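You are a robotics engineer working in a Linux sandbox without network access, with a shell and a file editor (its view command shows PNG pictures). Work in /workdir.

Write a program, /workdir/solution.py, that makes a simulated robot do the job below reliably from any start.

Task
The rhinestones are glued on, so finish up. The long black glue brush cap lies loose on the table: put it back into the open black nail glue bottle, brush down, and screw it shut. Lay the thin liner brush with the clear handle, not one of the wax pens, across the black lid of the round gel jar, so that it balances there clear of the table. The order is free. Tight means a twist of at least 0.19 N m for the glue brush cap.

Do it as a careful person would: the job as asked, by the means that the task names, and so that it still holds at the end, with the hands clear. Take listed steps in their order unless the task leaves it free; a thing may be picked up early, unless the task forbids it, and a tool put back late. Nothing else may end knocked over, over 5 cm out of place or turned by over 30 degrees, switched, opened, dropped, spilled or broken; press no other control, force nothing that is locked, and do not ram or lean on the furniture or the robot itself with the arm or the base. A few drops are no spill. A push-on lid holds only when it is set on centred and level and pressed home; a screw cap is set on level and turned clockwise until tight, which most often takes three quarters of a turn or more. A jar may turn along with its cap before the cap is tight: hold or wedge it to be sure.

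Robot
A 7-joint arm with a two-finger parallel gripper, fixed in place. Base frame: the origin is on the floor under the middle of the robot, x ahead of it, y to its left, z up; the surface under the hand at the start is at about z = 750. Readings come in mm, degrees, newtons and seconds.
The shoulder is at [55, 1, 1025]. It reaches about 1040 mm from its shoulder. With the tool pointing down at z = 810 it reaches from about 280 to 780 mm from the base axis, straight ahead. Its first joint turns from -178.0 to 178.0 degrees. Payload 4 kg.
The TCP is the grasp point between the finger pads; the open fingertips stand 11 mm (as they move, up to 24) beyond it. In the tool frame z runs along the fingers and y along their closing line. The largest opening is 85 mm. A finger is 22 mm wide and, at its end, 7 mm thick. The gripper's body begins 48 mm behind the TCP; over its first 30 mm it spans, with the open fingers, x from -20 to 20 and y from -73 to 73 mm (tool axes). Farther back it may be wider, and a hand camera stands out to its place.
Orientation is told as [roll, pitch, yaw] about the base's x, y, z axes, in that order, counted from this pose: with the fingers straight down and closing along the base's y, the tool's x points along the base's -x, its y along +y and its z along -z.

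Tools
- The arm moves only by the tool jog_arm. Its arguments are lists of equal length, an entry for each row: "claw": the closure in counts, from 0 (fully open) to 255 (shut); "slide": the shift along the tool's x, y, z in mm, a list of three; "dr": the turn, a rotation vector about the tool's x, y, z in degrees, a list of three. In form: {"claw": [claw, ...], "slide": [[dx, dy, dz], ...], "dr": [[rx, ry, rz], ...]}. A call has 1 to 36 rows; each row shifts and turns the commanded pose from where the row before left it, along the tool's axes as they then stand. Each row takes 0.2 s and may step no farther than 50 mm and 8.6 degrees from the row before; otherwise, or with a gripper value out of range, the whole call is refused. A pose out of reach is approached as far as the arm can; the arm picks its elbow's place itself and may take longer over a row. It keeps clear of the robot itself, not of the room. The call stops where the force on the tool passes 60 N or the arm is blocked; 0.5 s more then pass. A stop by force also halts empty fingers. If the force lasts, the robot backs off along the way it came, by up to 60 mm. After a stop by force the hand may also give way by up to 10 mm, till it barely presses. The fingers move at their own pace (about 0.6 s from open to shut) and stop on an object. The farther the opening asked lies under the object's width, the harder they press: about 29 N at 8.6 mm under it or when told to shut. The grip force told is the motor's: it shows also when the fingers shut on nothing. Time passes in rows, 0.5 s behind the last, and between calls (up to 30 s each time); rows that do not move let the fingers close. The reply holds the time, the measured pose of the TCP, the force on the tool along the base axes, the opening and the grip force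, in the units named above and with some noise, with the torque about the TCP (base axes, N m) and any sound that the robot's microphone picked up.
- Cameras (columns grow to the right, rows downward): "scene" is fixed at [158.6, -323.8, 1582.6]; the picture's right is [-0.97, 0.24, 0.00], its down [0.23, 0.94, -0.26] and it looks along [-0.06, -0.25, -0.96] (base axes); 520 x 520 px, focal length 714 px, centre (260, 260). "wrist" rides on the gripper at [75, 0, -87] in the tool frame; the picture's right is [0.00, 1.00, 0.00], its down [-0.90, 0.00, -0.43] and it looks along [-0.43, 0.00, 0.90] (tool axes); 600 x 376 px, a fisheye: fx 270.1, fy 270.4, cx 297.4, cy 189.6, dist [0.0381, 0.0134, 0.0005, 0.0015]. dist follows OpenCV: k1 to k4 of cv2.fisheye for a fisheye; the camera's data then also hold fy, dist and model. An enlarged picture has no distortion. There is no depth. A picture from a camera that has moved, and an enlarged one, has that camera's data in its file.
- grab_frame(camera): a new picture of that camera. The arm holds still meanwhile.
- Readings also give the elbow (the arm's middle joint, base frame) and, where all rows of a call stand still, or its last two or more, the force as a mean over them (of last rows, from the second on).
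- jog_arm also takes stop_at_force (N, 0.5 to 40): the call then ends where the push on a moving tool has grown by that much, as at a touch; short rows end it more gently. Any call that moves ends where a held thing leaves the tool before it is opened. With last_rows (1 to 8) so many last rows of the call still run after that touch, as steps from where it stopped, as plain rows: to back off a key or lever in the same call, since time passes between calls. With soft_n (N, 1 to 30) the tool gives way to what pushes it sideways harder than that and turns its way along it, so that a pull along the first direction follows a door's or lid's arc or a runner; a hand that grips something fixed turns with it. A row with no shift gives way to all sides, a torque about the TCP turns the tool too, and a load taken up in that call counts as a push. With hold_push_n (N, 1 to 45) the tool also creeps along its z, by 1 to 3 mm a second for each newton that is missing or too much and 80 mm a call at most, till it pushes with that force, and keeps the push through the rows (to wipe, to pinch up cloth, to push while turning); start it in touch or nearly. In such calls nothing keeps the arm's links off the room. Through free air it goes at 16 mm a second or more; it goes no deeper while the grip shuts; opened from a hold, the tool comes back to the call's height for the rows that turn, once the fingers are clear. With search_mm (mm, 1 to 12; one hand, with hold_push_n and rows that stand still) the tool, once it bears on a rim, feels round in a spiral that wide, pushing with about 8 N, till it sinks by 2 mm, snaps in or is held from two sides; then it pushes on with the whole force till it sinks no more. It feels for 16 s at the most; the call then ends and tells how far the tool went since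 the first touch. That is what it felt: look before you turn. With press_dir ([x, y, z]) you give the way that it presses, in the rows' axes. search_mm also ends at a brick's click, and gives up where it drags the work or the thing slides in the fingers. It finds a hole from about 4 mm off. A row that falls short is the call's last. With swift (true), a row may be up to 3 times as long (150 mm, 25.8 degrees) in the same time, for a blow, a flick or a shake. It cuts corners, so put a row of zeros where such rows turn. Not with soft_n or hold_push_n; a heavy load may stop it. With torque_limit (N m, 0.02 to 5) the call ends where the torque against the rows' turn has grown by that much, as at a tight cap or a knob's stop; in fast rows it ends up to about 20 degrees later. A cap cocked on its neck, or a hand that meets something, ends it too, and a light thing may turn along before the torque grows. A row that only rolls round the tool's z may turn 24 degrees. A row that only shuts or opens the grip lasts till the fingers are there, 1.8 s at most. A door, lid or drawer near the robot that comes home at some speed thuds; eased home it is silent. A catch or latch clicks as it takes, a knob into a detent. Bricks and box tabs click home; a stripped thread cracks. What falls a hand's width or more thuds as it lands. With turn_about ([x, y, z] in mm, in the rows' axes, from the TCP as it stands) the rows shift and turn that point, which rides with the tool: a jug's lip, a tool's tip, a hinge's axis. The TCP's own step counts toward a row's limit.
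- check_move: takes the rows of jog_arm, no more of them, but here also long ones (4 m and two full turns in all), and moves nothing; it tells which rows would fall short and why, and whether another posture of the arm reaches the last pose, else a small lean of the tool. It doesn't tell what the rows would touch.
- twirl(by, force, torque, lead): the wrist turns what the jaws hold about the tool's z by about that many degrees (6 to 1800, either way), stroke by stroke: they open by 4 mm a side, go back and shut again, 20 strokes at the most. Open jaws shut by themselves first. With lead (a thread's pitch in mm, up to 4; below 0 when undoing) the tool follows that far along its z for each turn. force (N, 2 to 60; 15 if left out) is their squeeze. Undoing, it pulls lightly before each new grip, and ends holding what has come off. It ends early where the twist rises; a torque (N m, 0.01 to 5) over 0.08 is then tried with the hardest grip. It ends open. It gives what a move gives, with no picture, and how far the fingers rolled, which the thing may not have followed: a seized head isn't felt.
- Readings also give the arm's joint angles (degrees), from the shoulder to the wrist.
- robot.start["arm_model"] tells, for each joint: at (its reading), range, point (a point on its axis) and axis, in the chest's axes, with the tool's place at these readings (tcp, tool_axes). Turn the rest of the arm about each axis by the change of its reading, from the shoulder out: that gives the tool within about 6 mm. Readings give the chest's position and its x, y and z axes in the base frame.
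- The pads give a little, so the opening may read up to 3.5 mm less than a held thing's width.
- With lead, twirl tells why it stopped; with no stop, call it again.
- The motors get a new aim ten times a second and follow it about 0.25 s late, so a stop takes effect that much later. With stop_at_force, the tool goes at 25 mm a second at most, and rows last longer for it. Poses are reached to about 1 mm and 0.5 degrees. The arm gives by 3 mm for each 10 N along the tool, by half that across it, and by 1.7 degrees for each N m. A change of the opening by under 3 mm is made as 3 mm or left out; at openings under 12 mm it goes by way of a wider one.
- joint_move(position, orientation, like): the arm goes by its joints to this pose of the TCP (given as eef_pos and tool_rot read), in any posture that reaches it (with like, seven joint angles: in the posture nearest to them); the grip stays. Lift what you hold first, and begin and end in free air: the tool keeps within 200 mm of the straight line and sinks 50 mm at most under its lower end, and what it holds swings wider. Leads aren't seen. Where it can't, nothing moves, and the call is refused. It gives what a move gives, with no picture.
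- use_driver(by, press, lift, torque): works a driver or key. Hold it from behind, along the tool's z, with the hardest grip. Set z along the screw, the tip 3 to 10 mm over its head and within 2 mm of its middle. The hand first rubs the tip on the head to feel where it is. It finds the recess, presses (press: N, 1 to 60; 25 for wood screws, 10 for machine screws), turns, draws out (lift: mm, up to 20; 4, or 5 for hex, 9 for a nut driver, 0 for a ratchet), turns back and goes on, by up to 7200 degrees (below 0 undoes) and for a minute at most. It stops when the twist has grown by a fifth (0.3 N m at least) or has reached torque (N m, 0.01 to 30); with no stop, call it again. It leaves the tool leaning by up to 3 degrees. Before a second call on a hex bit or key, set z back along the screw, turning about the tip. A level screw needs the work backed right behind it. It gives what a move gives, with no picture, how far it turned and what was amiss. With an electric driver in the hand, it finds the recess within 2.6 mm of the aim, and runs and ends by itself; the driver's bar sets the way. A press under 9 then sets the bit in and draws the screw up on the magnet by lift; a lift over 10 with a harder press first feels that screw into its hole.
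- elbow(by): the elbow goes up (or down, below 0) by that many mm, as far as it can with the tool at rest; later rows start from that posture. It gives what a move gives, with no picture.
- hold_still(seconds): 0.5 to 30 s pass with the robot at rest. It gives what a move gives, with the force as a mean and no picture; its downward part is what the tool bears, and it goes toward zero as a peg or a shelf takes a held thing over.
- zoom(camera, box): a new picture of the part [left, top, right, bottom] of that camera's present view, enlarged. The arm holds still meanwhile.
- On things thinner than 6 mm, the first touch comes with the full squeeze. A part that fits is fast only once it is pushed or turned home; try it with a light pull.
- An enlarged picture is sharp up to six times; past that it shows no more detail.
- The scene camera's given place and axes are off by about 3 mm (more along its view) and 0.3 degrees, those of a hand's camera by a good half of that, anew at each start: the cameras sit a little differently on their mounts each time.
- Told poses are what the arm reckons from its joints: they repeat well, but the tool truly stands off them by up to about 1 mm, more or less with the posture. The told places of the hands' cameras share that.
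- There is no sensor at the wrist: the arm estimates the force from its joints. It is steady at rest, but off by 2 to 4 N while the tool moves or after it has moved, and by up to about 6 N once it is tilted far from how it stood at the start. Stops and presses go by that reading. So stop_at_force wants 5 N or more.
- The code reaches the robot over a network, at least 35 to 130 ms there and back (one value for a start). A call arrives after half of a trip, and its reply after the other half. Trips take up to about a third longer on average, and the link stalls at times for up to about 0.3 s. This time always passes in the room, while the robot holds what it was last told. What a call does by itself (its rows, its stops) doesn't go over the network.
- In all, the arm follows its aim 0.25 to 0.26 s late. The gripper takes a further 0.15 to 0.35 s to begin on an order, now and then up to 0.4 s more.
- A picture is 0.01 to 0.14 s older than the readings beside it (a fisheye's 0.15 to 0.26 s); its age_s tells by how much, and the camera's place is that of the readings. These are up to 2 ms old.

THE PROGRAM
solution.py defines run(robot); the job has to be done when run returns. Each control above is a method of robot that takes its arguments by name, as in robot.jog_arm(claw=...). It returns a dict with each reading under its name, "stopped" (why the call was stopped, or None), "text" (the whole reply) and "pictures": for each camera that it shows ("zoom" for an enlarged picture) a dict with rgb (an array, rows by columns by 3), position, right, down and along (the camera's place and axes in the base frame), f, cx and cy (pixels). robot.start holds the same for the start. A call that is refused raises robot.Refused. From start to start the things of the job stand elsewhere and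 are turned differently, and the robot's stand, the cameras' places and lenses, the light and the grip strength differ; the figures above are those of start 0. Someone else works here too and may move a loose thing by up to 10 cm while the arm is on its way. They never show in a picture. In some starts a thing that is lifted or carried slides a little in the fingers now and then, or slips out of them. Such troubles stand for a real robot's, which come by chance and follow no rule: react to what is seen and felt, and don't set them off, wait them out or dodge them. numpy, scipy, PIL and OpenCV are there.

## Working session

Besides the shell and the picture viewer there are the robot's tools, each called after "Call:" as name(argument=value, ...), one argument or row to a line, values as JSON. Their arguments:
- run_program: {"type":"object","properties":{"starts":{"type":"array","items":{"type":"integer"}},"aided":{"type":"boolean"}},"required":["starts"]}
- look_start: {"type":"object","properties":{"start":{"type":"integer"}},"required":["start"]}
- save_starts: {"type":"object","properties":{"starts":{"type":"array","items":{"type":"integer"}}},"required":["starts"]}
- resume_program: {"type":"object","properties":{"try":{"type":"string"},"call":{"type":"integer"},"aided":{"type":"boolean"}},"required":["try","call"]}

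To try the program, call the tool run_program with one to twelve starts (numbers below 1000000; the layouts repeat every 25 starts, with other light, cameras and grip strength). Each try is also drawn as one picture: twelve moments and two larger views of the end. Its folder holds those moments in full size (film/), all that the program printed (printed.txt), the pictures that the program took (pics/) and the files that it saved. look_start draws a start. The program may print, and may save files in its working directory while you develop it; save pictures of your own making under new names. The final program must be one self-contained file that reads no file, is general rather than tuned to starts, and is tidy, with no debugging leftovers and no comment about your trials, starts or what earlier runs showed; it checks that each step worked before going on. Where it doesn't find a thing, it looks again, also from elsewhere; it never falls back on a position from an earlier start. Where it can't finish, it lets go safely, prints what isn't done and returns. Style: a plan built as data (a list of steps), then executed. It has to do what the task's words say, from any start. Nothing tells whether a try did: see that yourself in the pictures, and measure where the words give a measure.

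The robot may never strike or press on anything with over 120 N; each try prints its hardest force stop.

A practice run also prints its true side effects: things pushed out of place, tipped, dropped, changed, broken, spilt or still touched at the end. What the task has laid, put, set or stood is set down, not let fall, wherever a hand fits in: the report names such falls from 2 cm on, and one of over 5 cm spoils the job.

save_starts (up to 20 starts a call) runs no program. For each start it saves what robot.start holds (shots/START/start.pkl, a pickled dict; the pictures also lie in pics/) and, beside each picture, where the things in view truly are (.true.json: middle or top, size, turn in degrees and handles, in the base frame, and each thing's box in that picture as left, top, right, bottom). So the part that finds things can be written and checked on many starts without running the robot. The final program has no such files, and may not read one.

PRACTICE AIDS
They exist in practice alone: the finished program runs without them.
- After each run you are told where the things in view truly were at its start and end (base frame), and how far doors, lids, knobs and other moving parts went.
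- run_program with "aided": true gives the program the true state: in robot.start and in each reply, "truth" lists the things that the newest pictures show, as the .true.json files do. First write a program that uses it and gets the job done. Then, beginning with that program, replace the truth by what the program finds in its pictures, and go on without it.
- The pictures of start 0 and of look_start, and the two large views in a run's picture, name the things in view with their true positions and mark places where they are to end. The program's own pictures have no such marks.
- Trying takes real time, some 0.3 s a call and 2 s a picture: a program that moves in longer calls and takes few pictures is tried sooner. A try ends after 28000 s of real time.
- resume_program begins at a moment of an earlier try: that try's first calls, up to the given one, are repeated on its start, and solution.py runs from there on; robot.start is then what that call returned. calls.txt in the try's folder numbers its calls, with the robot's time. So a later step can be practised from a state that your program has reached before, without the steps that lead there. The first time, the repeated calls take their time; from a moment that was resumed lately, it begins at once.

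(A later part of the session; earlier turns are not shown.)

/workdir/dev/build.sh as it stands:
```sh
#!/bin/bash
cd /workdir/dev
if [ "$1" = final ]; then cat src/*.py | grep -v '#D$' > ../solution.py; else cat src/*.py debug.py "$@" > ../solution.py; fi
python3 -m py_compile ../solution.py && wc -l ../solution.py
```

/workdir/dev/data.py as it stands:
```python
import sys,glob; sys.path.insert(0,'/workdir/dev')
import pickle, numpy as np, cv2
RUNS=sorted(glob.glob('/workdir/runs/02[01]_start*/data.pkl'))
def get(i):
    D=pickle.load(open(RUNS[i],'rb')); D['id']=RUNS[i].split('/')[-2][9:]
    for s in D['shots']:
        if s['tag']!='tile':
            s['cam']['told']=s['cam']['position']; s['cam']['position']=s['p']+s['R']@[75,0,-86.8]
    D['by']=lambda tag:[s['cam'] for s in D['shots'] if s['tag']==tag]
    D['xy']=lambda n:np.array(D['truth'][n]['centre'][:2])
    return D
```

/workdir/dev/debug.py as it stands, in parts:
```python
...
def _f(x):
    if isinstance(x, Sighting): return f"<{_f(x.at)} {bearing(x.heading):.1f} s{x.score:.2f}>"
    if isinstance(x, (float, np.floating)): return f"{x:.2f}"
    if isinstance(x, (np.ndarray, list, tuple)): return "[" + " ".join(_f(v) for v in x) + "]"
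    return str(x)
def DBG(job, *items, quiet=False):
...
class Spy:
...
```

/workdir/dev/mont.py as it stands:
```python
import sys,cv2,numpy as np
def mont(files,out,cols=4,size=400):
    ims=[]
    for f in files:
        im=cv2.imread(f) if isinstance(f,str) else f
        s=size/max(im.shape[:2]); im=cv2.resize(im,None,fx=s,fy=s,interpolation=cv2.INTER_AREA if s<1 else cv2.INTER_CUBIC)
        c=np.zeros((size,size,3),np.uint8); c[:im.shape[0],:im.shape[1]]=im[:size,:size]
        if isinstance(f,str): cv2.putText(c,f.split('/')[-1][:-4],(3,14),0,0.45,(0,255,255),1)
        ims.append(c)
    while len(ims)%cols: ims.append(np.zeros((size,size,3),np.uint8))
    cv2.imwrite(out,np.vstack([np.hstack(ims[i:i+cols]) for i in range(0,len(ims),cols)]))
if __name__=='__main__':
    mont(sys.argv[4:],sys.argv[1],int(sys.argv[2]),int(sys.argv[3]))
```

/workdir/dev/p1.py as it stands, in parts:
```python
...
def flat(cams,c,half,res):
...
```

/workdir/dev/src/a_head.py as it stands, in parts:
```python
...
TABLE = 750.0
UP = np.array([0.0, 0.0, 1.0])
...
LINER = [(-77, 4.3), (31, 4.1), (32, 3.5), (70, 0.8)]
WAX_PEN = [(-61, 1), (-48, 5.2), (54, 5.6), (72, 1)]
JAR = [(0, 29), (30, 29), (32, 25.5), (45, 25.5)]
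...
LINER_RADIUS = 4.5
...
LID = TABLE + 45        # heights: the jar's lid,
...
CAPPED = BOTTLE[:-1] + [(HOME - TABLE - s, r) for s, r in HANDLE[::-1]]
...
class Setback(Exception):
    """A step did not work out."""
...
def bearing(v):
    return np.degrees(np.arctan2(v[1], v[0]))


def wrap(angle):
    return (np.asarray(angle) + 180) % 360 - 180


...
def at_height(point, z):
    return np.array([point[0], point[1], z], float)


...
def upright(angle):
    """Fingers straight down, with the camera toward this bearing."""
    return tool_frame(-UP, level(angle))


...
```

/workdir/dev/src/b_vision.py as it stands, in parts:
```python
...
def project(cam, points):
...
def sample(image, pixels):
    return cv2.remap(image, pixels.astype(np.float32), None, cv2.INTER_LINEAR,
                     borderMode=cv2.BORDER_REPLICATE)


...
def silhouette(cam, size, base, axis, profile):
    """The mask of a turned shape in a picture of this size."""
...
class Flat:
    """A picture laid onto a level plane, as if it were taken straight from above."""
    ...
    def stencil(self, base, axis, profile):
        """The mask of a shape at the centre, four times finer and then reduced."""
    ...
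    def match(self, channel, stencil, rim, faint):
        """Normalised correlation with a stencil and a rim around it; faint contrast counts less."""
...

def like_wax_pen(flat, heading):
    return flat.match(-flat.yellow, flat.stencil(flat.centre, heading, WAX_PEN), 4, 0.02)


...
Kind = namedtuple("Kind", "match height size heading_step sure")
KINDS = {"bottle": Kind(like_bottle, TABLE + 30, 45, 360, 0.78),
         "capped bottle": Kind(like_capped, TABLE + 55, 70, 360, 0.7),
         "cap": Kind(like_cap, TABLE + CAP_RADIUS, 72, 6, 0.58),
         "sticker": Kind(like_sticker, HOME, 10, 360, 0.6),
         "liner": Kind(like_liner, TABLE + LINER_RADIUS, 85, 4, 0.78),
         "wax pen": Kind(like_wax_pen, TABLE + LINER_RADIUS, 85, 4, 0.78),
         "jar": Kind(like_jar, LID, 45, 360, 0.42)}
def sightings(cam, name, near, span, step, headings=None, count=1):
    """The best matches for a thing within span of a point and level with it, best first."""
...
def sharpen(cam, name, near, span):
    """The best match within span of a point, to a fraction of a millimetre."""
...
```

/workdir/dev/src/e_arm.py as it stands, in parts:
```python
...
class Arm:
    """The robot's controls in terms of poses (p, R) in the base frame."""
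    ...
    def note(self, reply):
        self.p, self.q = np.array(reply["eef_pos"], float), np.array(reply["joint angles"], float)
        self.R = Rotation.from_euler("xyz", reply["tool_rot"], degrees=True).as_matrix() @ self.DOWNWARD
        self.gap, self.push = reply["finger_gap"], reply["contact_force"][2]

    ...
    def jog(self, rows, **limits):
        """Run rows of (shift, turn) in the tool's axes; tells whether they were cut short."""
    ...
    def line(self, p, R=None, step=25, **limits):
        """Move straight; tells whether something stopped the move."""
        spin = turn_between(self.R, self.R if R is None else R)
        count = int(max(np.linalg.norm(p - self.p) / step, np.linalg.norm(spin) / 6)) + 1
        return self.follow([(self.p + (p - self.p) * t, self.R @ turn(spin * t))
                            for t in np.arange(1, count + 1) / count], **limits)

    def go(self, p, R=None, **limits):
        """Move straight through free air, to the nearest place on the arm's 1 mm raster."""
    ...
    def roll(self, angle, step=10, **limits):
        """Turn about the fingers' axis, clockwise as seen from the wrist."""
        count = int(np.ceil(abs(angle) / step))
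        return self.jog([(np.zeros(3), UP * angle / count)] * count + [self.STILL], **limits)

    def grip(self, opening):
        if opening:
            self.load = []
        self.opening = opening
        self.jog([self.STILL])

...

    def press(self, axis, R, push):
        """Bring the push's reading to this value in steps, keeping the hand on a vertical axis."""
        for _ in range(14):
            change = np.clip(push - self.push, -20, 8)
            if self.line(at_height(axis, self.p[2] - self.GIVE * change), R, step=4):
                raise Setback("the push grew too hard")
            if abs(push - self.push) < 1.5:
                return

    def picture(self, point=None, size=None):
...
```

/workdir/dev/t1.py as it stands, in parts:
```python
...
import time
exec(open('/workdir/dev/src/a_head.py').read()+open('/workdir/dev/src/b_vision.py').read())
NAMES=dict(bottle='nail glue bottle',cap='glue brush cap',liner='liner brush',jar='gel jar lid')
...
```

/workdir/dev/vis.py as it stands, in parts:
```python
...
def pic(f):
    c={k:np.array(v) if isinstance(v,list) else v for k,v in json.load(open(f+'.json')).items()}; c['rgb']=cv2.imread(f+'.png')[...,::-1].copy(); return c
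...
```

```bash
cd /workdir && sed -n 150,172p runs/027_start8/calls.txt | cut -c1-330; ls runs/027_start8; ls runs/027_start8/pics | head -5; grep -n "pressed\|tight" runs/027_start0/printed.txt runs/027_start3/printed.txt | cut -c1-200
```

```text
150 263.7 s jog_arm
151 263.8 s zoom
152 269.4 s jog_arm
153 269.5 s zoom
154 270.8 s jog_arm
155 271.8 s jog_arm
156 272.9 s jog_arm
157 275.9 s jog_arm
158 277.1 s jog_arm
159 278.3 s jog_arm
160 279.6 s jog_arm
161 280.8 s jog_arm
162 282.0 s jog_arm
163 283.2 s jog_arm
164 284.4 s jog_arm
165 285.6 s jog_arm
166 287.1 s jog_arm
167 287.9 s jog_arm
168 288.7 s jog_arm
169 290.1 s jog_arm
170 291.1 s jog_arm
171 294.9 s joint_move
172 295.7 s jog_arm
calls.txt
dbg_072_1.png
dbg_074_2.png
dbg_074_3.png
dbg_077_4.png
dbg_081_5.png
dbg_085_6.png
dbg_294_7.png
film
film.png
pics
printed.txt
solution.py
000_scene.json
000_scene.png
000_wrist.json
000_wrist.png
001_scene.json
runs/027_start0/printed.txt:30:113 -- tighten the cap 
runs/027_start0/printed.txt:31:124 pressed -1.20 44.60 [-0.02 -1.01 23.09] 
runs/027_start0/printed.txt:33:127 tight True 2.80 1.50 [0.18 -1.41 24.19] 
runs/027_start3/printed.txt:33:118 -- tighten the cap 
runs/027_start3/printed.txt:34:130 pressed -0.30 45.10 [0.62 -0.22 22.28] 
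runs/027_start3/printed.txt:36:133 tight True 3.40 3.80 [0.82 -0.82 23.48] 
```

```bash
cd /workdir/dev && cat > x30.py <<'EOF'
def run(robot):
    spy = Spy(robot)
    class J: pass
    arm = Arm.__new__(Arm); arm.robot = spy; arm.note(robot.start); arm.opening = 0; arm.load = []
    top = np.array([347.89, -635.46, 851.22]); R = arm.R
    print(robot.start['text'])
    for i in range(12):
        change = min(8, 46 - arm.push)
        st = arm.line(at_height(top, arm.p[2] - 0.68 * change), R, step=4)
        print(st, _f(arm.p - top), _f(arm.reply['contact_force']), _f(arm.q), _f(arm.reply['tool_rot']), arm.reply['stopped'])
        if st: break
EOF
./build.sh x30.py
```

```text
1345 ../solution.py
```

Call:
resume_program(
  try="027_start8",
  call=157,
  aided=true,
)

```text
start 8: the program ran to its end; ended at 287 s after 9 calls; force stops 0; side effects: glue bottle/cap is still touched; picture: runs/028_start8/film.png
truly, at the start (base frame, mm): nail glue bottle middle [345.0, -650.0, 778.0], turned -93.0 degrees; liner brush middle [131.0, -574.0, 755.0], turned -67.0 degrees; gel jar lid middle [116.0, -646.0, 789.0], turned 0.0 degrees; pearl wax pen middle [349.0, -480.0, 755.0], turned -67.0 degrees; primer brush cap middle [75.0, -533.0, 787.0], turned 8.0 degrees; glue brush cap middle [280.0, -567.0, 759.0], turned 0.0 degrees; cotton swab middle [71.0, -486.0, 752.0], turned 102.0 degrees; primer bottle middle [75.0, -533.0, 774.0], turned 8.0 degrees; coiled cord middle [161.0, -405.0, 678.0]; blue wax pen middle [56.0, -533.0, 756.0], turned 97.0 degrees; nail drill handpiece middle [547.0, -465.0, 766.0], turned 0.0 degrees; builder gel jar middle [116.0, -646.0, 770.0], turned 0.0 degrees; handpiece cradle middle [550.0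, -465.0, 761.0], turned 0.0 degrees
truly, at the end (base frame, mm): nail glue bottle middle [350.0, -636.0, 779.0], turned 2.0 degrees; liner brush middle [131.0, -574.0, 755.0], turned -67.0 degrees; gel jar lid middle [116.0, -646.0, 789.0], turned 0.0 degrees; glue brush cap middle [350.0, -636.0, 803.0], turned 145.0 degrees; paper towel middle [460.0, -669.0, 751.0], its own corners [[531.0, -706.0, 750.0], [531.0, -706.0, 751.0], [427.0, -741.0, 751.0], [427.0, -741.0, 750.0]], 53% lying open; pearl wax pen middle [349.0, -480.0, 755.0], turned -67.0 degrees; quilted arm rest middle [216.0, -792.0, 772.0]; large clear rhinestone middle [473.0, -814.0, 755.0], turned 37.0 degrees; rhinestone tray middle [500.0, -805.0, 754.0], turned 0.0 degrees; large blue rhinestone middle [516.0, -792.0, 755.0], turned -101.0 degrees; builder gel jar middle [116.0, -646.0, 770.0], turned 0.0 degrees; medium pink rhinestone middle [491.0, -824.0, 755.0], turned 74.0 degrees; small gold rhinestone middle [521.0, -807.0, 755.0], turned -64.0 degrees; cotton swab middle [592.0, -628.0, 752.0], turned 14.0 degrees; cotton swab middle [595.0, -665.0, 752.0], turned 8.0 degrees; cotton swab middle [600.0, -648.0, 752.0], turned -5.0 degrees
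truly, parts that move: sanding band turns from 0 (shut) to 360 (open) degrees: -0 at the start, -0 to -0 on the way, -0 at the end
time: 275.9
eef_pos: [348.4, -635.3, 879.3]
tool_rot: [-0.1, -0.3, 174.3]
contact_force: [0.7, -0.6, -0.2]
wrist_torque: [0.27, 0.07, 0.13]
finger_gap: 0.0
gripper_force: 29.1
joint angles: [-66.5, 66.2, -4.5, 25.1, 4.3, 89.0, 58.9]
elbow: [209.0, -355.0, 1194.8]
joints allow a turn about the tool's z of: [240.0, -120.0]
chest position: [0.1, 0.0, 1024.8]
chest axes: [[1.0, 0.0, 0.0], [0.0, 1.0, 0.0], [0.0, 0.0, 1.0]]
False [-0.49 -0.24 23.48] [1.00 0.40 2.10] [-66.60 66.10 -4.50 26.10 4.30 88.00 59.00] [0.00 -0.20 174.40] None
False [-0.29 -0.44 23.38] [1.00 0.70 8.20] [-66.60 65.80 -4.50 26.90 4.40 87.30 58.90] [0.20 -0.10 174.40] None
False [0.21 -0.74 22.88] [-0.20 0.40 13.10] [-66.50 66.50 -4.40 25.40 4.40 88.30 58.80] [0.10 -0.30 174.30] None
False [0.21 -0.74 22.78] [0.00 1.50 19.10] [-66.50 66.10 -4.40 26.30 4.40 87.50 58.80] [0.30 -0.20 174.30] None
False [0.21 -1.44 22.68] [-1.10 1.90 24.80] [-66.60 66.40 -4.50 25.70 4.20 87.90 58.80] [0.10 0.00 174.20] None
False [0.51 -1.14 22.58] [-0.60 0.80 29.70] [-66.50 66.20 -4.40 26.20 4.30 87.50 58.60] [0.30 -0.10 174.10] None
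False [0.51 -0.74 22.68] [-0.80 1.10 35.10] [-66.50 66.10 -4.50 26.40 4.30 87.40 59.10] [0.30 -0.10 174.50] None
False [0.71 -1.24 22.58] [-0.90 1.80 41.20] [-66.60 66.40 -4.50 25.80 4.20 87.80 59.10] [0.20 0.00 174.50] None
  9    ! [] stopped in row 2: the arm was blocked; the commanded pose is now the measured one
True [0.61 -1.84 23.28] [-0.40 2.00 3.50] [-66.50 66.50 -4.40 25.20 4.20 88.40 59.00] [0.00 -0.20 174.30] stopped in row 2: the arm was blocked; the commanded pose is now the measured one
```

```bash
cd /workdir/dev && cat > x30.py <<'EOF'
def run(robot):
    spy = Spy(robot)
    arm = Arm.__new__(Arm); arm.robot = spy; arm.note(robot.start); arm.opening = 0; arm.load = []
    top = np.array([347.89, -635.46, 851.22]); R = arm.R
    def show(t, st): print(t, st, _f(arm.p - top), _f(arm.reply['contact_force']), _f(arm.reply['wrist_torque']), _f(arm.q), _f(arm.reply['tool_rot']), arm.reply['time'], arm.reply['stopped'])
    depth = 0
    for i in range(30):
        d = 5 if i < 7 else 1
        depth += d
        st = arm.line(at_height(top, arm.p[2] - d), R, step=4)
        show(depth, st)
        if st: break
    arm.go(top + 28 * UP, R)
    for n in (10, 20, 30, 38, 45, 45):
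        st = arm.line(at_height(top, arm.p[2]), R, step=4)
        show('c', st)
        st = arm.jog([arm.STILL] * 6, hold_push_n=n)
        show(n, st)
    st = arm.roll(55, 2.5, hold_push_n=45); show('roll', st)
    st = arm.line(at_height(top, arm.p[2]), upright(bearing(arm.R[:, 0])), step=4); show('c', st)
    st = arm.roll(45, 2.5, hold_push_n=45, torque_limit=0.26); show('roll', st)
    arm.line(top + 60 * UP)
    arm.grip(36)
    spy.grab_frame(camera='wrist'); DBG(None, 'end')
EOF
./build.sh x30.py
```

```text
1358 ../solution.py
```

Call:
resume_program(
  try="027_start8",
  call=157,
  aided=true,
)

```text
start 8: the program ran to its end; ended at 326 s after 35 calls; force stops 0; side effects: none; picture: runs/029_start8/film.png
truly, at the start (base frame, mm): nail glue bottle middle [345.0, -650.0, 778.0], turned -93.0 degrees; liner brush middle [131.0, -574.0, 755.0], turned -67.0 degrees; gel jar lid middle [116.0, -646.0, 789.0], turned 0.0 degrees; pearl wax pen middle [349.0, -480.0, 755.0], turned -67.0 degrees; primer brush cap middle [75.0, -533.0, 787.0], turned 8.0 degrees; glue brush cap middle [280.0, -567.0, 759.0], turned 0.0 degrees; cotton swab middle [71.0, -486.0, 752.0], turned 102.0 degrees; primer bottle middle [75.0, -533.0, 774.0], turned 8.0 degrees; coiled cord middle [161.0, -405.0, 678.0]; blue wax pen middle [56.0, -533.0, 756.0], turned 97.0 degrees; nail drill handpiece middle [547.0, -465.0, 766.0], turned 0.0 degrees; builder gel jar middle [116.0, -646.0, 770.0], turned 0.0 degrees; handpiece cradle middle [550.0, -465.0, 761.0], turned 0.0 degrees
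truly, at the end (base frame, mm): nail glue bottle middle [359.0, -646.0, 778.0], turned -65.0 degrees; liner brush middle [131.0, -574.0, 755.0], turned -67.0 degrees; gel jar lid middle [116.0, -646.0, 789.0], turned 0.0 degrees; glue brush cap middle [359.0, -646.0, 803.0], turned 71.0 degrees; paper towel middle [460.0, -669.0, 751.0], its own corners [[531.0, -706.0, 750.0], [531.0, -706.0, 751.0], [427.0, -741.0, 751.0], [427.0, -741.0, 750.0]], 53% lying open; pearl wax pen middle [349.0, -480.0, 755.0], turned -67.0 degrees; quilted arm rest middle [216.0, -792.0, 772.0]; large clear rhinestone middle [473.0, -814.0, 755.0], turned 37.0 degrees; builder gel jar middle [116.0, -646.0, 770.0], turned 0.0 degrees; rhinestone tray middle [500.0, -805.0, 754.0], turned 0.0 degrees; large blue rhinestone middle [516.0, -792.0, 755.0], turned -101.0 degrees; medium pink rhinestone middle [491.0, -824.0, 755.0], turned 74.0 degrees; cotton swab middle [592.0, -628.0, 752.0], turned 14.0 degrees; cotton swab middle [595.0, -665.0, 752.0], turned 8.0 degrees; nail drill handpiece middle [547.0, -465.0, 766.0], turned 0.0 degrees; cotton swab middle [600.0, -648.0, 752.0], turned -5.0 degrees
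.50 1.20 10.20] [0.32 0.28 0.14] [-66.40 65.50 -4.30 27.50 4.30 86.60 58.60] [0.60 -0.10 174.20] 297.9 None
c False [0.11 -0.44 23.18] [0.90 1.00 9.70] [0.18 0.39 0.13] [-66.70 66.30 -4.50 25.70 4.00 88.20 59.20] [-0.20 0.00 174.50] 298.9 None
20 False [0.21 -1.34 23.08] [0.20 1.00 19.70] [0.40 0.39 0.11] [-66.70 65.90 -4.50 26.70 4.00 87.20 59.10] [0.20 0.20 174.50] 300.7 None
c False [0.71 -0.54 23.08] [-0.20 -1.00 20.60] [0.56 0.17 0.11] [-66.40 66.60 -4.20 25.30 4.20 88.40 59.00] [0.00 -0.40 174.40] 301.7 None
30 False [1.01 -1.74 22.98] [-1.20 1.00 30.00] [0.51 0.26 0.07] [-66.30 66.30 -4.20 25.80 4.30 87.70 58.90] [0.40 -0.30 174.40] 303.5 None
c False [0.51 -0.54 22.68] [0.80 -0.20 29.50] [0.32 0.32 0.01] [-66.70 66.10 -4.50 26.50 4.00 87.40 59.10] [0.10 0.20 174.40] 304.5 None
38 False [0.01 -1.34 22.78] [-0.40 0.30 37.40] [0.37 0.23 0.03] [-66.80 65.70 -4.50 27.30 4.00 86.60 59.10] [0.40 0.40 174.40] 306.2 None
c False [1.11 -0.64 22.78] [-0.50 0.00 36.90] [0.17 0.13 0.05] [-66.40 66.60 -4.10 25.40 4.10 88.30 58.40] [0.10 -0.30 173.90] 307.2 None
 27    ! [] stopped in row 6: the arm was blocked; the commanded pose is now the measured one
45 True [1.11 -1.84 23.48] [0.40 0.80 3.00] [0.23 0.40 0.01] [-66.40 66.10 -4.10 26.20 4.00 87.50 58.50] [0.40 -0.10 173.90] 309.5 stopped in row 6: the arm was blocked; the commanded pose is now the measured one
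c False [1.01 -0.64 23.18] [0.30 -1.20 3.90] [0.30 0.25 0.07] [-66.50 66.20 -4.20 25.90 4.00 87.90 58.90] [0.10 -0.10 174.30] 310.5 None
45 False [1.51 -5.14 23.18] [-2.20 5.00 38.50] [0.00 0.64 -0.01] [-66.50 65.10 -4.10 28.50 4.10 84.80 58.80] [1.70 0.50 174.30] 312.3 None
 30    ! [] stopped in row 23: the arm was blocked; the commanded pose is now the measured one
roll True [7.11 -5.64 23.78] [0.30 1.50 2.90] [0.08 0.15 0.03] [-64.70 64.50 3.80 29.30 -3.80 84.00 6.10] [-0.10 2.30 119.50] 318.0 stopped in row 23: the arm was blocked; the commanded pose is now the measured one
c False [0.41 -0.44 24.78] [1.70 -0.80 4.40] [0.45 0.22 0.09] [-64.90 65.10 4.00 27.70 -3.60 86.70 6.30] [0.00 0.40 119.60] 319.4 None
 32    ! [] stopped in row 10: the torque grew by the amount asked; the commanded pose is now the measured one
roll True [6.21 -6.84 23.58] [-0.20 1.60 3.70] [-0.14 0.04 0.10] [-64.10 64.70 6.80 29.10 -6.50 84.20 -13.40] [-0.80 2.10 99.20] 323.1 stopped in row 10: the torque grew by the amount asked; the commanded pose is now the measured one
 35 end  C[359, -646, 803]t0 B[359, -646]y-65t0 rel136
```

```bash
cd /workdir && head -20 runs/029_start8/printed.txt | cut -c1-220
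```

```text
5 False [-0.49 -0.24 23.48] [1.00 0.40 2.10] [0.24 0.17 0.18] [-66.60 66.10 -4.50 26.10 4.30 88.00 59.00] [0.00 -0.20 174.40] 277.1 None
10 False [-0.39 -0.24 23.38] [1.00 0.80 7.00] [0.21 0.18 0.24] [-66.60 65.80 -4.50 26.90 4.40 87.30 58.90] [0.20 -0.10 174.40] 278.3 None
15 False [0.01 -0.74 22.88] [0.20 0.70 11.60] [0.27 0.30 0.13] [-66.60 66.70 -4.50 24.90 4.20 88.80 59.00] [-0.20 -0.20 174.30] 279.5 None
20 False [0.81 -0.84 23.08] [-1.20 2.40 17.40] [0.09 0.25 0.04] [-66.40 66.00 -4.40 26.60 4.50 87.30 58.60] [0.50 -0.30 174.20] 280.8 None
25 False [0.51 -1.54 23.18] [-1.40 2.50 21.80] [0.10 0.29 0.09] [-66.50 66.50 -4.50 25.30 4.30 88.20 58.80] [0.10 -0.10 174.20] 281.9 None
30 False [0.51 -0.94 22.98] [-0.70 0.90 27.10] [0.33 0.21 0.04] [-66.50 66.10 -4.50 26.50 4.40 87.40 59.10] [0.30 -0.10 174.60] 283.1 None
35 False [0.41 -1.24 22.88] [-1.00 1.40 33.10] [0.21 0.13 0.06] [-66.50 66.30 -4.40 25.90 4.30 87.80 58.70] [0.20 -0.10 174.10] 284.3 None
36 False [0.41 -0.14 22.88] [-0.30 -0.30 33.00] [0.22 0.16 0.00] [-66.60 66.70 -4.60 25.10 4.20 88.60 59.10] [-0.20 -0.10 174.50] 285.3 None
37 False [0.31 -0.14 22.88] [0.50 -1.10 33.30] [0.35 0.13 -0.04] [-66.40 66.60 -4.40 25.20 4.30 88.50 59.00] [-0.10 -0.30 174.50] 286.3 None
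38 False [0.11 -0.34 22.78] [0.50 -0.80 34.70] [0.42 0.21 0.05] [-66.60 66.30 -4.40 25.80 4.20 88.00 58.60] [0.00 -0.10 173.90] 287.3 None
39 False [0.21 0.16 22.88] [1.20 -1.80 35.60] [0.47 0.16 -0.02] [-66.40 66.00 -4.40 26.60 4.40 87.40 58.80] [0.30 -0.30 174.40] 288.3 None
40 False [0.21 -0.04 22.78] [0.10 -1.60 37.00] [0.46 -0.04 -0.03] [-66.40 66.80 -4.40 24.90 4.30 88.80 58.90] [-0.20 -0.40 174.30] 289.4 None
41 False [0.31 -0.44 22.78] [-0.10 -0.50 38.80] [0.38 0.05 -0.01] [-66.40 67.00 -4.40 24.50 4.30 89.00 58.90] [-0.20 -0.40 174.30] 290.4 None
42 False [-0.29 -0.04 22.78] [0.70 0.00 39.90] [0.31 0.17 0.02] [-66.60 66.10 -4.50 26.40 4.20 87.50 58.90] [0.10 0.00 174.30] 291.4 None
43 False [0.11 -0.24 22.88] [-0.10 -0.10 40.20] [0.39 0.13 0.01] [-66.50 66.40 -4.40 25.80 4.30 88.00 58.80] [0.10 -0.20 174.20] 292.6 None
 16    ! [] stopped in row 2: the arm was blocked; the commanded pose is now the measured one
44 True [0.51 -0.84 23.48] [-0.70 0.60 3.10] [0.25 0.04 0.00] [-66.40 67.00 -4.30 24.20 4.10 89.30 58.90] [-0.30 -0.40 174.20] 294.1 stopped in row 2: the arm was blocked; the commanded pose is now the measured one
c False [0.01 -0.14 26.58] [0.80 1.30 -0.90] [0.13 0.27 -0.03] [-66.40 65.80 -4.30 26.10 4.30 88.10 58.70] [0.20 -0.30 174.20] 296.1 None
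10 False [0.81 -0.84 23.38] [-0.50 1.20 10.20] [0.32 0.28 0.14] [-66.40 65.50 -4.30 27.50 4.30 86.60 58.60] [0.60 -0.10 174.20] 297.9 None
c False [0.11 -0.44 23.18] [0.90 1.00 9.70] [0.18 0.39 0.13] [-66.70 66.30 -4.50 25.70 4.00 88.20 59.20] [-0.20 0.00 174.50] 298.9 None
```

```bash
cd /workdir/dev && cat > x30.py <<'EOF'
def run(robot):
    spy = Spy(robot)
    arm = Arm.__new__(Arm); arm.robot = spy; arm.note(robot.start); arm.opening = 0; arm.load = []
    top = np.array([347.89, -635.46, 851.22]); R = arm.R
    def show(t, st): print(t, st, _f(arm.p - top), _f(arm.reply['contact_force']), _f(arm.reply['wrist_torque']), _f(arm.q[[2,4,6]]), _f(arm.reply['tool_rot']), arm.reply['stopped'])
    for depths in ([5, 5, 5, 5], [5, 5, 5, 5, 5, 5], [5] * 7 + [3, 2]):
        arm.go(top + 28 * UP, R)
        for d in depths: arm.line(at_height(top, arm.p[2] - d), R, step=4)
        show(sum(depths), 0)
        for k in range(3):
            st = arm.roll(20, 2.5); show('  roll', st)
            arm.line(at_height(top, arm.p[2]), upright(bearing(arm.R[:, 0])), step=4)
        spy.grab_frame(camera='wrist'); DBG(None, 'end')
        for lim in (0.26, 0.22, 0.19):
            y = bearing(arm.R[:, 0])
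            st = arm.roll(15, 2.5, torque_limit=lim); show(f'  lim {lim} {wrap(y - bearing(arm.R[:, 0])):.1f}', st)
            if st: break
        arm.press(arm.p, arm.R, 0)
        arm.line(top + 40 * UP)
        spy.grab_frame(camera='wrist'); DBG(None, 'end')
EOF
./build.sh x30.py
```

```text
1354 ../solution.py
```

Call:
resume_program(
  try="027_start8",
  call=157,
  aided=true,
)

```text
start 8: the program ran to its end; ended at 358 s after 60 calls; force stops 0; side effects: none; picture: runs/030_start8/film.png
truly, at the start (base frame, mm): nail glue bottle middle [345.0, -650.0, 778.0], turned -93.0 degrees; liner brush middle [131.0, -574.0, 755.0], turned -67.0 degrees; gel jar lid middle [116.0, -646.0, 789.0], turned 0.0 degrees; pearl wax pen middle [349.0, -480.0, 755.0], turned -67.0 degrees; primer brush cap middle [75.0, -533.0, 787.0], turned 8.0 degrees; glue brush cap middle [280.0, -567.0, 759.0], turned 0.0 degrees; cotton swab middle [71.0, -486.0, 752.0], turned 102.0 degrees; primer bottle middle [75.0, -533.0, 774.0], turned 8.0 degrees; coiled cord middle [161.0, -405.0, 678.0]; blue wax pen middle [56.0, -533.0, 756.0], turned 97.0 degrees; nail drill handpiece middle [547.0, -465.0, 766.0], turned 0.0 degrees; builder gel jar middle [116.0, -646.0, 770.0], turned 0.0 degrees; handpiece cradle middle [550.0, -465.0, 761.0], turned 0.0 degrees
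truly, at the end (base frame, mm): nail glue bottle middle [348.0, -630.0, 778.0], turned 169.0 degrees; liner brush middle [131.0, -574.0, 755.0], turned -67.0 degrees; gel jar lid middle [116.0, -646.0, 789.0], turned 0.0 degrees; glue brush cap middle [348.0, -630.0, 803.0], turned -59.0 degrees; paper towel middle [460.0, -669.0, 751.0], its own corners [[531.0, -706.0, 750.0], [531.0, -706.0, 751.0], [427.0, -741.0, 751.0], [427.0, -741.0, 750.0]], 53% lying open; pearl wax pen middle [349.0, -480.0, 755.0], turned -67.0 degrees; quilted arm rest middle [216.0, -792.0, 772.0]; large clear rhinestone middle [473.0, -814.0, 755.0], turned 37.0 degrees; rhinestone tray middle [500.0, -805.0, 754.0], turned 0.0 degrees; builder gel jar middle [116.0, -646.0, 770.0], turned 0.0 degrees; large blue rhinestone middle [516.0, -792.0, 755.0], turned -101.0 degrees; medium pink rhinestone middle [491.0, -824.0, 755.0], turned 74.0 degrees; small gold rhinestone middle [521.0, -807.0, 755.0], turned -64.0 degrees; cotton swab middle [592.0, -628.0, 752.0], turned 14.0 degrees; cotton swab middle [595.0, -665.0, 752.0], turned 8.0 degrees; nail drill handpiece middle [547.0, -465.0, 766.0], turned 0.0 degrees
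.11 0.27 0.18] [-1.90 1.80 39.70] [0.20 0.10 154.50] None
  roll False [-0.49 -1.04 22.88] [1.10 -0.50 17.40] [0.21 0.23 0.14] [0.90 -0.60 20.20] [0.30 0.30 134.20] None
  roll False [0.21 0.06 23.08] [0.50 -0.50 16.40] [0.11 0.26 0.18] [3.50 -3.00 0.70] [0.20 -0.10 114.20] None
 13 end  C[348, -637, 803]t0 B[348, -637]y-42t0 rel140
  lim 0.26 14.8 False [0.21 -0.04 23.08] [-0.60 0.10 17.20] [-0.04 -0.03 0.18] [5.40 -4.90 -13.50] [0.00 0.00 99.40] None
  lim 0.22 15.1 False [0.11 -0.04 23.08] [-0.50 0.40 17.10] [0.08 0.09 0.11] [7.20 -7.00 -28.00] [-0.30 -0.20 84.30] None
  lim 0.19 14.9 False [0.11 -0.04 23.08] [1.20 -1.00 18.10] [0.42 0.16 0.08] [9.40 -8.50 -42.60] [0.00 0.00 69.40] None
 21 end  C[346, -636, 803]t0 B[346, -636]y-76t0 rel140
30 0 [0.31 -0.84 22.98] [0.50 1.70 26.60] [0.11 0.18 0.11] [-2.70 2.80 59.30] [0.40 -0.20 174.40] None
  roll False [0.21 -0.94 22.78] [0.30 0.40 26.30] [0.28 0.09 0.06] [-0.10 0.20 40.10] [0.20 0.20 154.40] None
  roll False [-0.09 -0.64 22.78] [0.70 0.60 27.90] [0.10 0.36 0.10] [2.60 -2.20 20.70] [0.20 0.00 134.40] None
  roll False [-0.69 -0.34 22.88] [-0.70 0.00 27.30] [0.31 0.05 0.09] [2.70 -2.40 0.90] [0.10 -0.10 114.40] None
 35 end  C[345, -634, 803]t1 B[345, -634]y-130t1 rel136
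 36    ! [] stopped in row 3: the torque grew by the amount asked; the commanded pose is now the measured one
  lim 0.26 2.9 True [-0.29 -1.14 23.58] [0.80 2.30 2.50] [0.12 0.14 0.05] [3.20 -2.90 -2.00] [0.00 -0.10 111.50] stopped in row 3: the torque grew by the amount asked; the commanded pose is now the measured one
 39 end  C[345, -634, 803]t0 B[345, -634]y-134t0 rel136
40 0 [0.01 -0.24 22.78] [0.60 -0.50 37.20] [0.14 0.19 0.17] [-3.90 3.50 59.30] [-0.30 -0.10 174.40] None
  roll False [-0.59 -0.14 22.48] [-0.30 -1.10 37.10] [0.28 0.16 0.11] [-1.20 1.00 39.90] [-0.30 -0.20 154.30] None
  roll False [-0.99 -0.14 22.48] [-0.40 0.50 37.00] [0.23 0.38 0.25] [1.60 -1.30 20.50] [0.20 -0.10 134.40] None
  roll False [0.41 0.56 22.58] [-1.10 -0.10 37.60] [0.59 0.27 0.09] [4.20 -4.00 1.10] [-0.10 -0.30 114.30] None
 56 end  C[348, -630, 803]t1 B[348, -630]y173t1 rel132
 57    ! [] stopped in row 3: the torque grew by the amount asked; the commanded pose is now the measured one
  lim 0.26 4.0 True [0.91 -0.74 23.58] [-0.80 0.00 2.10] [0.26 0.20 0.13] [4.80 -4.60 -2.80] [-0.20 -0.10 110.30] stopped in row 3: the torque grew by the amount asked; the commanded pose is now the measured one
 60 end  C[348, -630, 803]t0 B[348, -630]y169t0 rel132
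```

```bash
cd /workdir && cat runs/030_start8/printed.txt | cut -c1-200
```

```text
20 0 [0.21 -0.94 22.98] [-0.50 0.50 17.50] [0.34 -0.05 0.18] [-4.50 4.30 58.90] [0.20 0.00 174.30] None
  roll False [1.11 -1.04 23.08] [1.50 1.40 17.20] [0.11 0.27 0.18] [-1.90 1.80 39.70] [0.20 0.10 154.50] None
  roll False [-0.49 -1.04 22.88] [1.10 -0.50 17.40] [0.21 0.23 0.14] [0.90 -0.60 20.20] [0.30 0.30 134.20] None
  roll False [0.21 0.06 23.08] [0.50 -0.50 16.40] [0.11 0.26 0.18] [3.50 -3.00 0.70] [0.20 -0.10 114.20] None
 13 end  C[348, -637, 803]t0 B[348, -637]y-42t0 rel140
  lim 0.26 14.8 False [0.21 -0.04 23.08] [-0.60 0.10 17.20] [-0.04 -0.03 0.18] [5.40 -4.90 -13.50] [0.00 0.00 99.40] None
  lim 0.22 15.1 False [0.11 -0.04 23.08] [-0.50 0.40 17.10] [0.08 0.09 0.11] [7.20 -7.00 -28.00] [-0.30 -0.20 84.30] None
  lim 0.19 14.9 False [0.11 -0.04 23.08] [1.20 -1.00 18.10] [0.42 0.16 0.08] [9.40 -8.50 -42.60] [0.00 0.00 69.40] None
 21 end  C[346, -636, 803]t0 B[346, -636]y-76t0 rel140
30 0 [0.31 -0.84 22.98] [0.50 1.70 26.60] [0.11 0.18 0.11] [-2.70 2.80 59.30] [0.40 -0.20 174.40] None
  roll False [0.21 -0.94 22.78] [0.30 0.40 26.30] [0.28 0.09 0.06] [-0.10 0.20 40.10] [0.20 0.20 154.40] None
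  roll False [-0.09 -0.64 22.78] [0.70 0.60 27.90] [0.10 0.36 0.10] [2.60 -2.20 20.70] [0.20 0.00 134.40] None
  roll False [-0.69 -0.34 22.88] [-0.70 0.00 27.30] [0.31 0.05 0.09] [2.70 -2.40 0.90] [0.10 -0.10 114.40] None
 35 end  C[345, -634, 803]t1 B[345, -634]y-130t1 rel136
 36    ! [] stopped in row 3: the torque grew by the amount asked; the commanded pose is now the measured one
  lim 0.26 2.9 True [-0.29 -1.14 23.58] [0.80 2.30 2.50] [0.12 0.14 0.05] [3.20 -2.90 -2.00] [0.00 -0.10 111.50] stopped in row 3: the torque grew by the amount asked; the commanded pose is now the me
 39 end  C[345, -634, 803]t0 B[345, -634]y-134t0 rel136
40 0 [0.01 -0.24 22.78] [0.60 -0.50 37.20] [0.14 0.19 0.17] [-3.90 3.50 59.30] [-0.30 -0.10 174.40] None
  roll False [-0.59 -0.14 22.48] [-0.30 -1.10 37.10] [0.28 0.16 0.11] [-1.20 1.00 39.90] [-0.30 -0.20 154.30] None
  roll False [-0.99 -0.14 22.48] [-0.40 0.50 37.00] [0.23 0.38 0.25] [1.60 -1.30 20.50] [0.20 -0.10 134.40] None
  roll False [0.41 0.56 22.58] [-1.10 -0.10 37.60] [0.59 0.27 0.09] [4.20 -4.00 1.10] [-0.10 -0.30 114.30] None
 56 end  C[348, -630, 803]t1 B[348, -630]y173t1 rel132
 57    ! [] stopped in row 3: the torque grew by the amount asked; the commanded pose is now the measured one
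  lim 0.26 4.0 True [0.91 -0.74 23.58] [-0.80 0.00 2.10] [0.26 0.20 0.13] [4.80 -4.60 -2.80] [-0.20 -0.10 110.30] stopped in row 3: the torque grew by the amount asked; the commanded pose is now the m
 60 end  C[348, -630, 803]t0 B[348, -630]y169t0 rel132
```

```bash
cd /workdir && ls runs/027_start*/dbg_*.png; python3 dev/mont.py /tmp/m.png 3 520 $(for s in 0 3 8; do ls runs/027_start$s/dbg_*.png | tail -1; done)
```

```text
runs/027_start0/dbg_047_1.png
runs/027_start0/dbg_049_2.png
runs/027_start0/dbg_049_3.png
runs/027_start0/dbg_052_4.png
runs/027_start0/dbg_178_5.png
runs/027_start3/dbg_047_1.png
runs/027_start3/dbg_050_2.png
runs/027_start3/dbg_050_3.png
runs/027_start3/dbg_053_4.png
runs/027_start3/dbg_057_5.png
runs/027_start3/dbg_183_6.png
runs/027_start8/dbg_072_1.png
runs/027_start8/dbg_074_2.png
runs/027_start8/dbg_074_3.png
runs/027_start8/dbg_077_4.png
runs/027_start8/dbg_081_5.png
runs/027_start8/dbg_085_6.png
runs/027_start8/dbg_294_7.png
```

View /tmp/m.png

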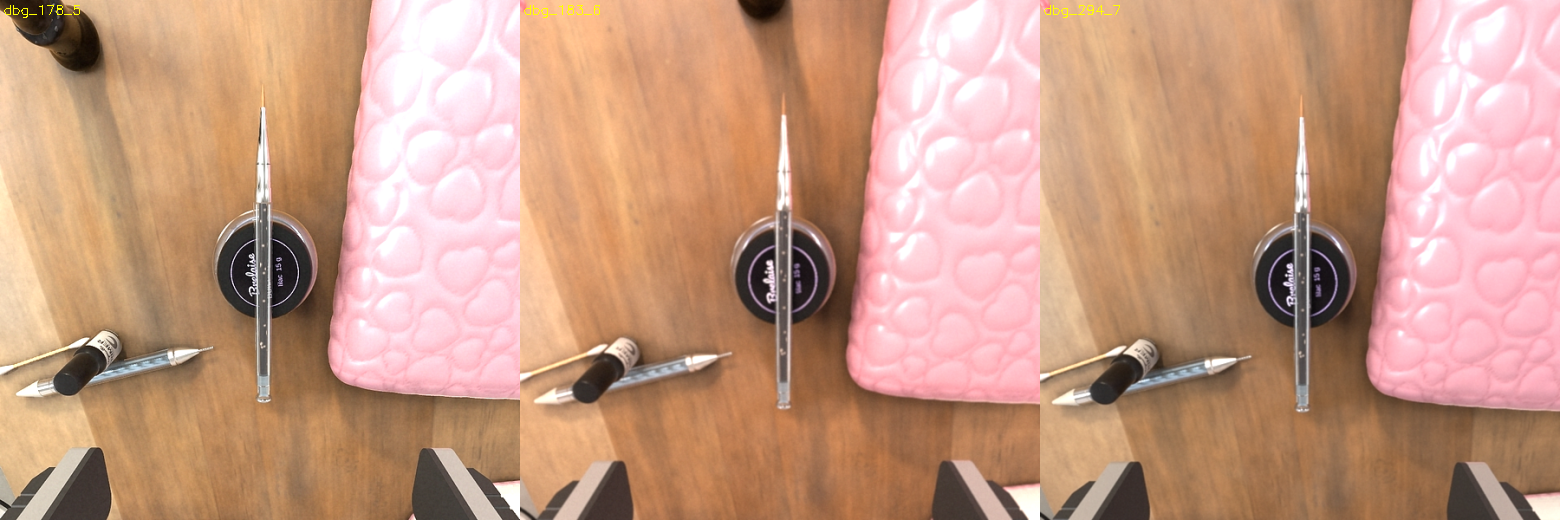

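```bash
cd /workdir/dev && python3 - <<'EOF'
import re
def sub(f, a, b):
    s = open(f).read(); assert s.count(a) == 1, (f, a, s.count(a)); open(f, 'w').write(s.replace(a, b))

sub('src/e_arm.py', '''    def press(self, axis, R, push):
        """Bring the push's reading to this value in steps, keeping the hand on a vertical axis."""
        for _ in range(14):
            change = np.clip(push - self.push, -20, 8)
            if self.line(at_height(axis, self.p[2] - self.GIVE * change), R, step=4):
                raise Setback("the push grew too hard")
            if abs(push - self.push) < 1.5:
                return
''', '''    def press(self, axis, R, push, depth=40):
        """Bring the push's reading to a value, on a vertical axis and aiming this deep at the most."""
        for _ in range(14):
            sink = min(depth, self.GIVE * np.clip(push - self.push, -20, 8))
            depth -= sink
            if self.line(at_height(axis, self.p[2] - sink), R, step=4):
                raise Setback("the push grew too hard")
            if abs(push - self.push) < 1.5 or depth < 0.5:
                return
''')
sub('src/b_vision.py', '''def like_wax_pen(''', '''def like_laid_liner(flat, heading):
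    ends = [flat.match(-flat.yellow, flat.stencil(flat.centre, heading, part), 4, 0.02)
            for part in LINER_OVERHANGS]
    return np.sqrt(np.maximum(ends, 0).prod(0))


def like_wax_pen(''')
sub('src/b_vision.py', '''         "wax pen": Kind''', '''         "laid liner": Kind(like_laid_liner, LID + LINER_RADIUS, 85, 4, 0.55),
         "wax pen": Kind''')
sub('src/a_head.py', '''WAX_PEN = [''', '''LINER_OVERHANGS = [(-77, 4.3), (-46, 4.3)], [(38, 3.1), (70, 0.8)]
WAX_PEN = [''')
EOF
cat vis.py; ls ../runs/027_start0/pics | tail -12
```

```text
from data import *
import time, json
from mont import mont
exec(''.join(open(f).read() for f in sorted(glob.glob('/workdir/dev/src/*.py'))))
def pic(f):
    c={k:np.array(v) if isinstance(v,list) else v for k,v in json.load(open(f+'.json')).items()}; c['rgb']=cv2.imread(f+'.png')[...,::-1].copy(); return c
def draw(cam,items,gain=1.6):
    im=cv2.convertScaleAbs(cam['rgb'][...,::-1].copy(),alpha=gain)
    for base,axis,prof in items:
        for u,v in outline(cam,base,axis,prof)[0].astype(int): im[v,u]=(0,255,0)
    return im
def shot(i):
    s=pickle.load(open(f'/workdir/shots/{i}/start.pkl','rb'))
    J=json.load(open(glob.glob(f'/workdir/shots/{i}/pics/*scene*true.json')[0])); J=J if isinstance(J,list) else J.get('things',J)
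    return s,{t['name']:t for t in J}
class Fake:
    def __init__(s,start): s.start=start
175_wrist.json
175_wrist.png
178_zoom.json
178_zoom.png
182_zoom.json
182_zoom.png
187_zoom.json
187_zoom.png
200_zoom.json
200_zoom.png
211_zoom.json
211_zoom.png
```

```bash
cd /workdir/dev && cat >> vis.py <<'EOF'
def DBG(*a, **k): pass
def SAVE(*a, **k): pass
def F(x):
    if isinstance(x, Sighting): return f"<{F(x.at)} {bearing(x.heading):.1f} s{x.score:.2f}>"
    if isinstance(x, (float, np.floating)): return f"{x:.2f}"
    if isinstance(x, (np.ndarray, list, tuple)): return "[" + " ".join(F(v) for v in x) + "]"
    return str(x)
def pics(run, kind): return [f[:-4] for f in sorted(glob.glob(f'/workdir/runs/{run}/pics/*_{kind}.png'))]
EOF
cat > t20.py <<'EOF'
from vis import *
for run in ('027_start0','027_start3','027_start8'):
    txt=open(f'../runs/{run}/printed.txt').read()
    import re
    jar=np.array([float(v) for v in re.findall(r'recognise jar <\[([^\]]*)\]',txt)[-1].split()])
    z=pics(run,'zoom')
    c=pic(z[-1]); t=time.time()
    print(run,'laid',F(sharpen(c,'laid liner',jar+4.5*UP,20)),F(sharpen(c,'jar',jar,20)),round(time.time()-t,1))
    c=pic(z[-5]); print('   empty',F(sharpen(c,'laid liner',jar+4.5*UP,20)))
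    c=pic(z[-2]); print('   held',F(sharpen(c,'laid liner',jar+34.5*UP,20)))
    for f in pics(run,'wrist')[-3:]:
        c=pic(f); ctr=np.array([200,-560,KINDS['capped bottle'].height])
        print('   capped',F(sightings(c,'capped bottle',ctr,330,1.5,count=3)))
        print('   bottle',F(sightings(c,'bottle',at_height(ctr,780),330,1.5,count=3)))
    print(re.findall(r' top (\[[^\]]*\])',txt)[-1])
EOF
python3 t20.py
```

```text
027_start0 laid <[122.02 -645.63 799.50] -7.0 s0.81> <[117.82 -645.63 795.00] 0.0 s0.76> 1.6
   empty <[95.02 -655.83 799.50] -68.0 s0.31>
   held <[121.62 -645.63 829.50] -7.0 s0.69>
   capped [<[231.50 -567.50 805.00] 0.0 s0.77> <[272.00 -555.50 805.00] 0.0 s0.39> <[522.50 -291.50 805.00] 0.0 s0.36>]
   bottle [<[233.00 -567.50 780.00] 0.0 s0.77> <[329.00 -380.00 780.00] 0.0 s0.57> <[258.50 -558.50 780.00] 0.0 s0.56>]
   capped [<[234.50 -566.00 805.00] 0.0 s0.65> <[90.50 -536.00 805.00] 0.0 s0.55> <[42.50 -432.50 805.00] 0.0 s0.43>]
   bottle [<[234.50 -566.00 780.00] 0.0 s0.72> <[51.50 -536.00 780.00] 0.0 s0.62> <[206.00 -569.00 780.00] 0.0 s0.52>]
   capped [<[167.00 -251.00 805.00] 0.0 s0.65> <[303.50 -339.50 805.00] 0.0 s0.63> <[231.50 -569.00 805.00] 0.0 s0.62>]
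   bottle [<[234.50 -567.50 780.00] 0.0 s0.75> <[311.00 -320.00 780.00] 0.0 s0.66> <[-119.50 -452.00 780.00] 0.0 s0.62>]
[235.97 -562.21 850.67]
027_start3 laid <[69.35 -594.41 799.50] -7.0 s0.78> <[65.15 -593.41 795.00] 0.0 s0.69> 1.7
   empty <[68.95 -602.01 799.50] 175.0 s0.37>
   held <[68.55 -593.61 829.50] -7.0 s0.65>
   capped [<[191.00 -600.50 805.00] 0.0 s0.53> <[-58.00 -390.50 805.00] 0.0 s0.43> <[530.00 -519.50 805.00] 0.0 s0.43>]
   bottle [<[197.00 -600.50 780.00] 0.0 s0.68> <[404.00 -797.00 780.00] 0.0 s0.54> <[234.50 -605.00 780.00] 0.0 s0.52>]
   capped [<[-130.00 -405.50 805.00] 0.0 s0.53> <[203.00 -597.50 805.00] 0.0 s0.51> <[-22.00 -831.50 805.00] 0.0 s0.42>]
   bottle [<[200.00 -597.50 780.00] 0.0 s0.60> <[176.00 -612.50 780.00] 0.0 s0.55> <[-52.00 -857.00 780.00] 0.0 s0.48>]
   capped [<[197.00 -596.00 805.00] 0.0 s0.65> <[29.00 -485.00 805.00] 0.0 s0.59> <[339.50 -305.00 805.00] 0.0 s0.57>]
   bottle [<[197.00 -599.00 780.00] 0.0 s0.82> <[351.50 -284.00 780.00] 0.0 s0.69> <[20.00 -477.50 780.00] 0.0 s0.69>]
[197.78 -601.83 851.37]
027_start8 laid <[120.20 -644.09 799.50] -7.0 s0.80> <[115.20 -643.69 795.00] 0.0 s0.70> 1.7
   empty <[96.20 -651.49 799.50] -68.0 s0.32>
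   held <[121.00 -645.09 829.50] -7.0 s0.68>
   capped [<[90.50 -533.00 805.00] 0.0 s0.36> <[393.50 -809.00 805.00] 0.0 s0.33> <[-10.00 -435.50 805.00] 0.0 s0.33>]
   bottle [<[83.00 -530.00 780.00] 0.0 s0.52> <[333.50 -638.00 780.00] 0.0 s0.51> <[423.50 -641.00 780.00] 0.0 s0.48>]
   capped [<[90.50 -531.50 805.00] 0.0 s0.51> <[291.50 -407.00 805.00] 0.0 s0.39> <[530.00 -357.50 805.00] 0.0 s0.36>]
   bottle [<[53.00 -531.50 780.00] 0.0 s0.57> <[291.50 -396.50 780.00] 0.0 s0.44> <[515.00 -348.50 780.00] 0.0 s0.43>]
   capped [<[294.50 -318.50 805.00] 0.0 s0.65> <[164.00 -246.50 805.00] 0.0 s0.62> <[-92.50 -456.50 805.00] 0.0 s0.61>]
   bottle [<[302.00 -300.50 780.00] 0.0 s0.65> <[396.50 -329.00 780.00] 0.0 s0.63> <[-116.50 -447.50 780.00] 0.0 s0.63>]
[349.11 -640.63 850.92]
```

```bash
cd /workdir/dev && cat > t21.py <<'EOF'
from vis import *
ims=[]
for run,at in (('027_start8',[350,-641,805]),('027_start3',[197.8,-601.8,805])):
  for f in pics(run,'wrist')[-3:]:
    c=pic(f); at=np.array(at,float)
    fl=Flat(c,at,90,0.5)
    rgb=sample(c['rgb'],project(c,fl.points))
    st=silhouette(fl.cam,rgb.shape,at_height(at,TABLE),UP,CAPPED)
    im=cv2.convertScaleAbs(rgb[...,::-1],alpha=1.4); im[cv2.morphologyEx(st,cv2.MORPH_GRADIENT,np.ones((2,2)))>0]=(0,255,0)
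    ims.append(np.vstack([im,cv2.cvtColor((fl.black*255).astype(np.uint8),cv2.COLOR_GRAY2BGR)]))
    print(F(sightings(c,'capped bottle',at,20,1.5)),F(sightings(c,'bottle',at-25*UP,20,1.5)))
cv2.imwrite('/tmp/m.png',cv2.resize(np.hstack(ims),None,fx=.75,fy=.75))
EOF
python3 t21.py
```

```text
[<[344.00 -641.00 805.00] 0.0 s0.82>] [<[348.50 -641.00 780.00] 0.0 s0.79>]
[<[351.50 -638.00 805.00] 0.0 s0.60>] [<[351.50 -639.50 780.00] 0.0 s0.68>]
[<[347.00 -639.50 805.00] 0.0 s0.73>] [<[350.00 -639.50 780.00] 0.0 s0.76>]
[<[194.80 -600.30 805.00] 0.0 s0.78>] [<[197.80 -600.30 780.00] 0.0 s0.79>]
[<[199.30 -600.30 805.00] 0.0 s0.65>] [<[199.30 -600.30 780.00] 0.0 s0.65>]
[<[196.30 -598.80 805.00] 0.0 s0.63>] [<[197.80 -600.30 780.00] 0.0 s0.81>]
```

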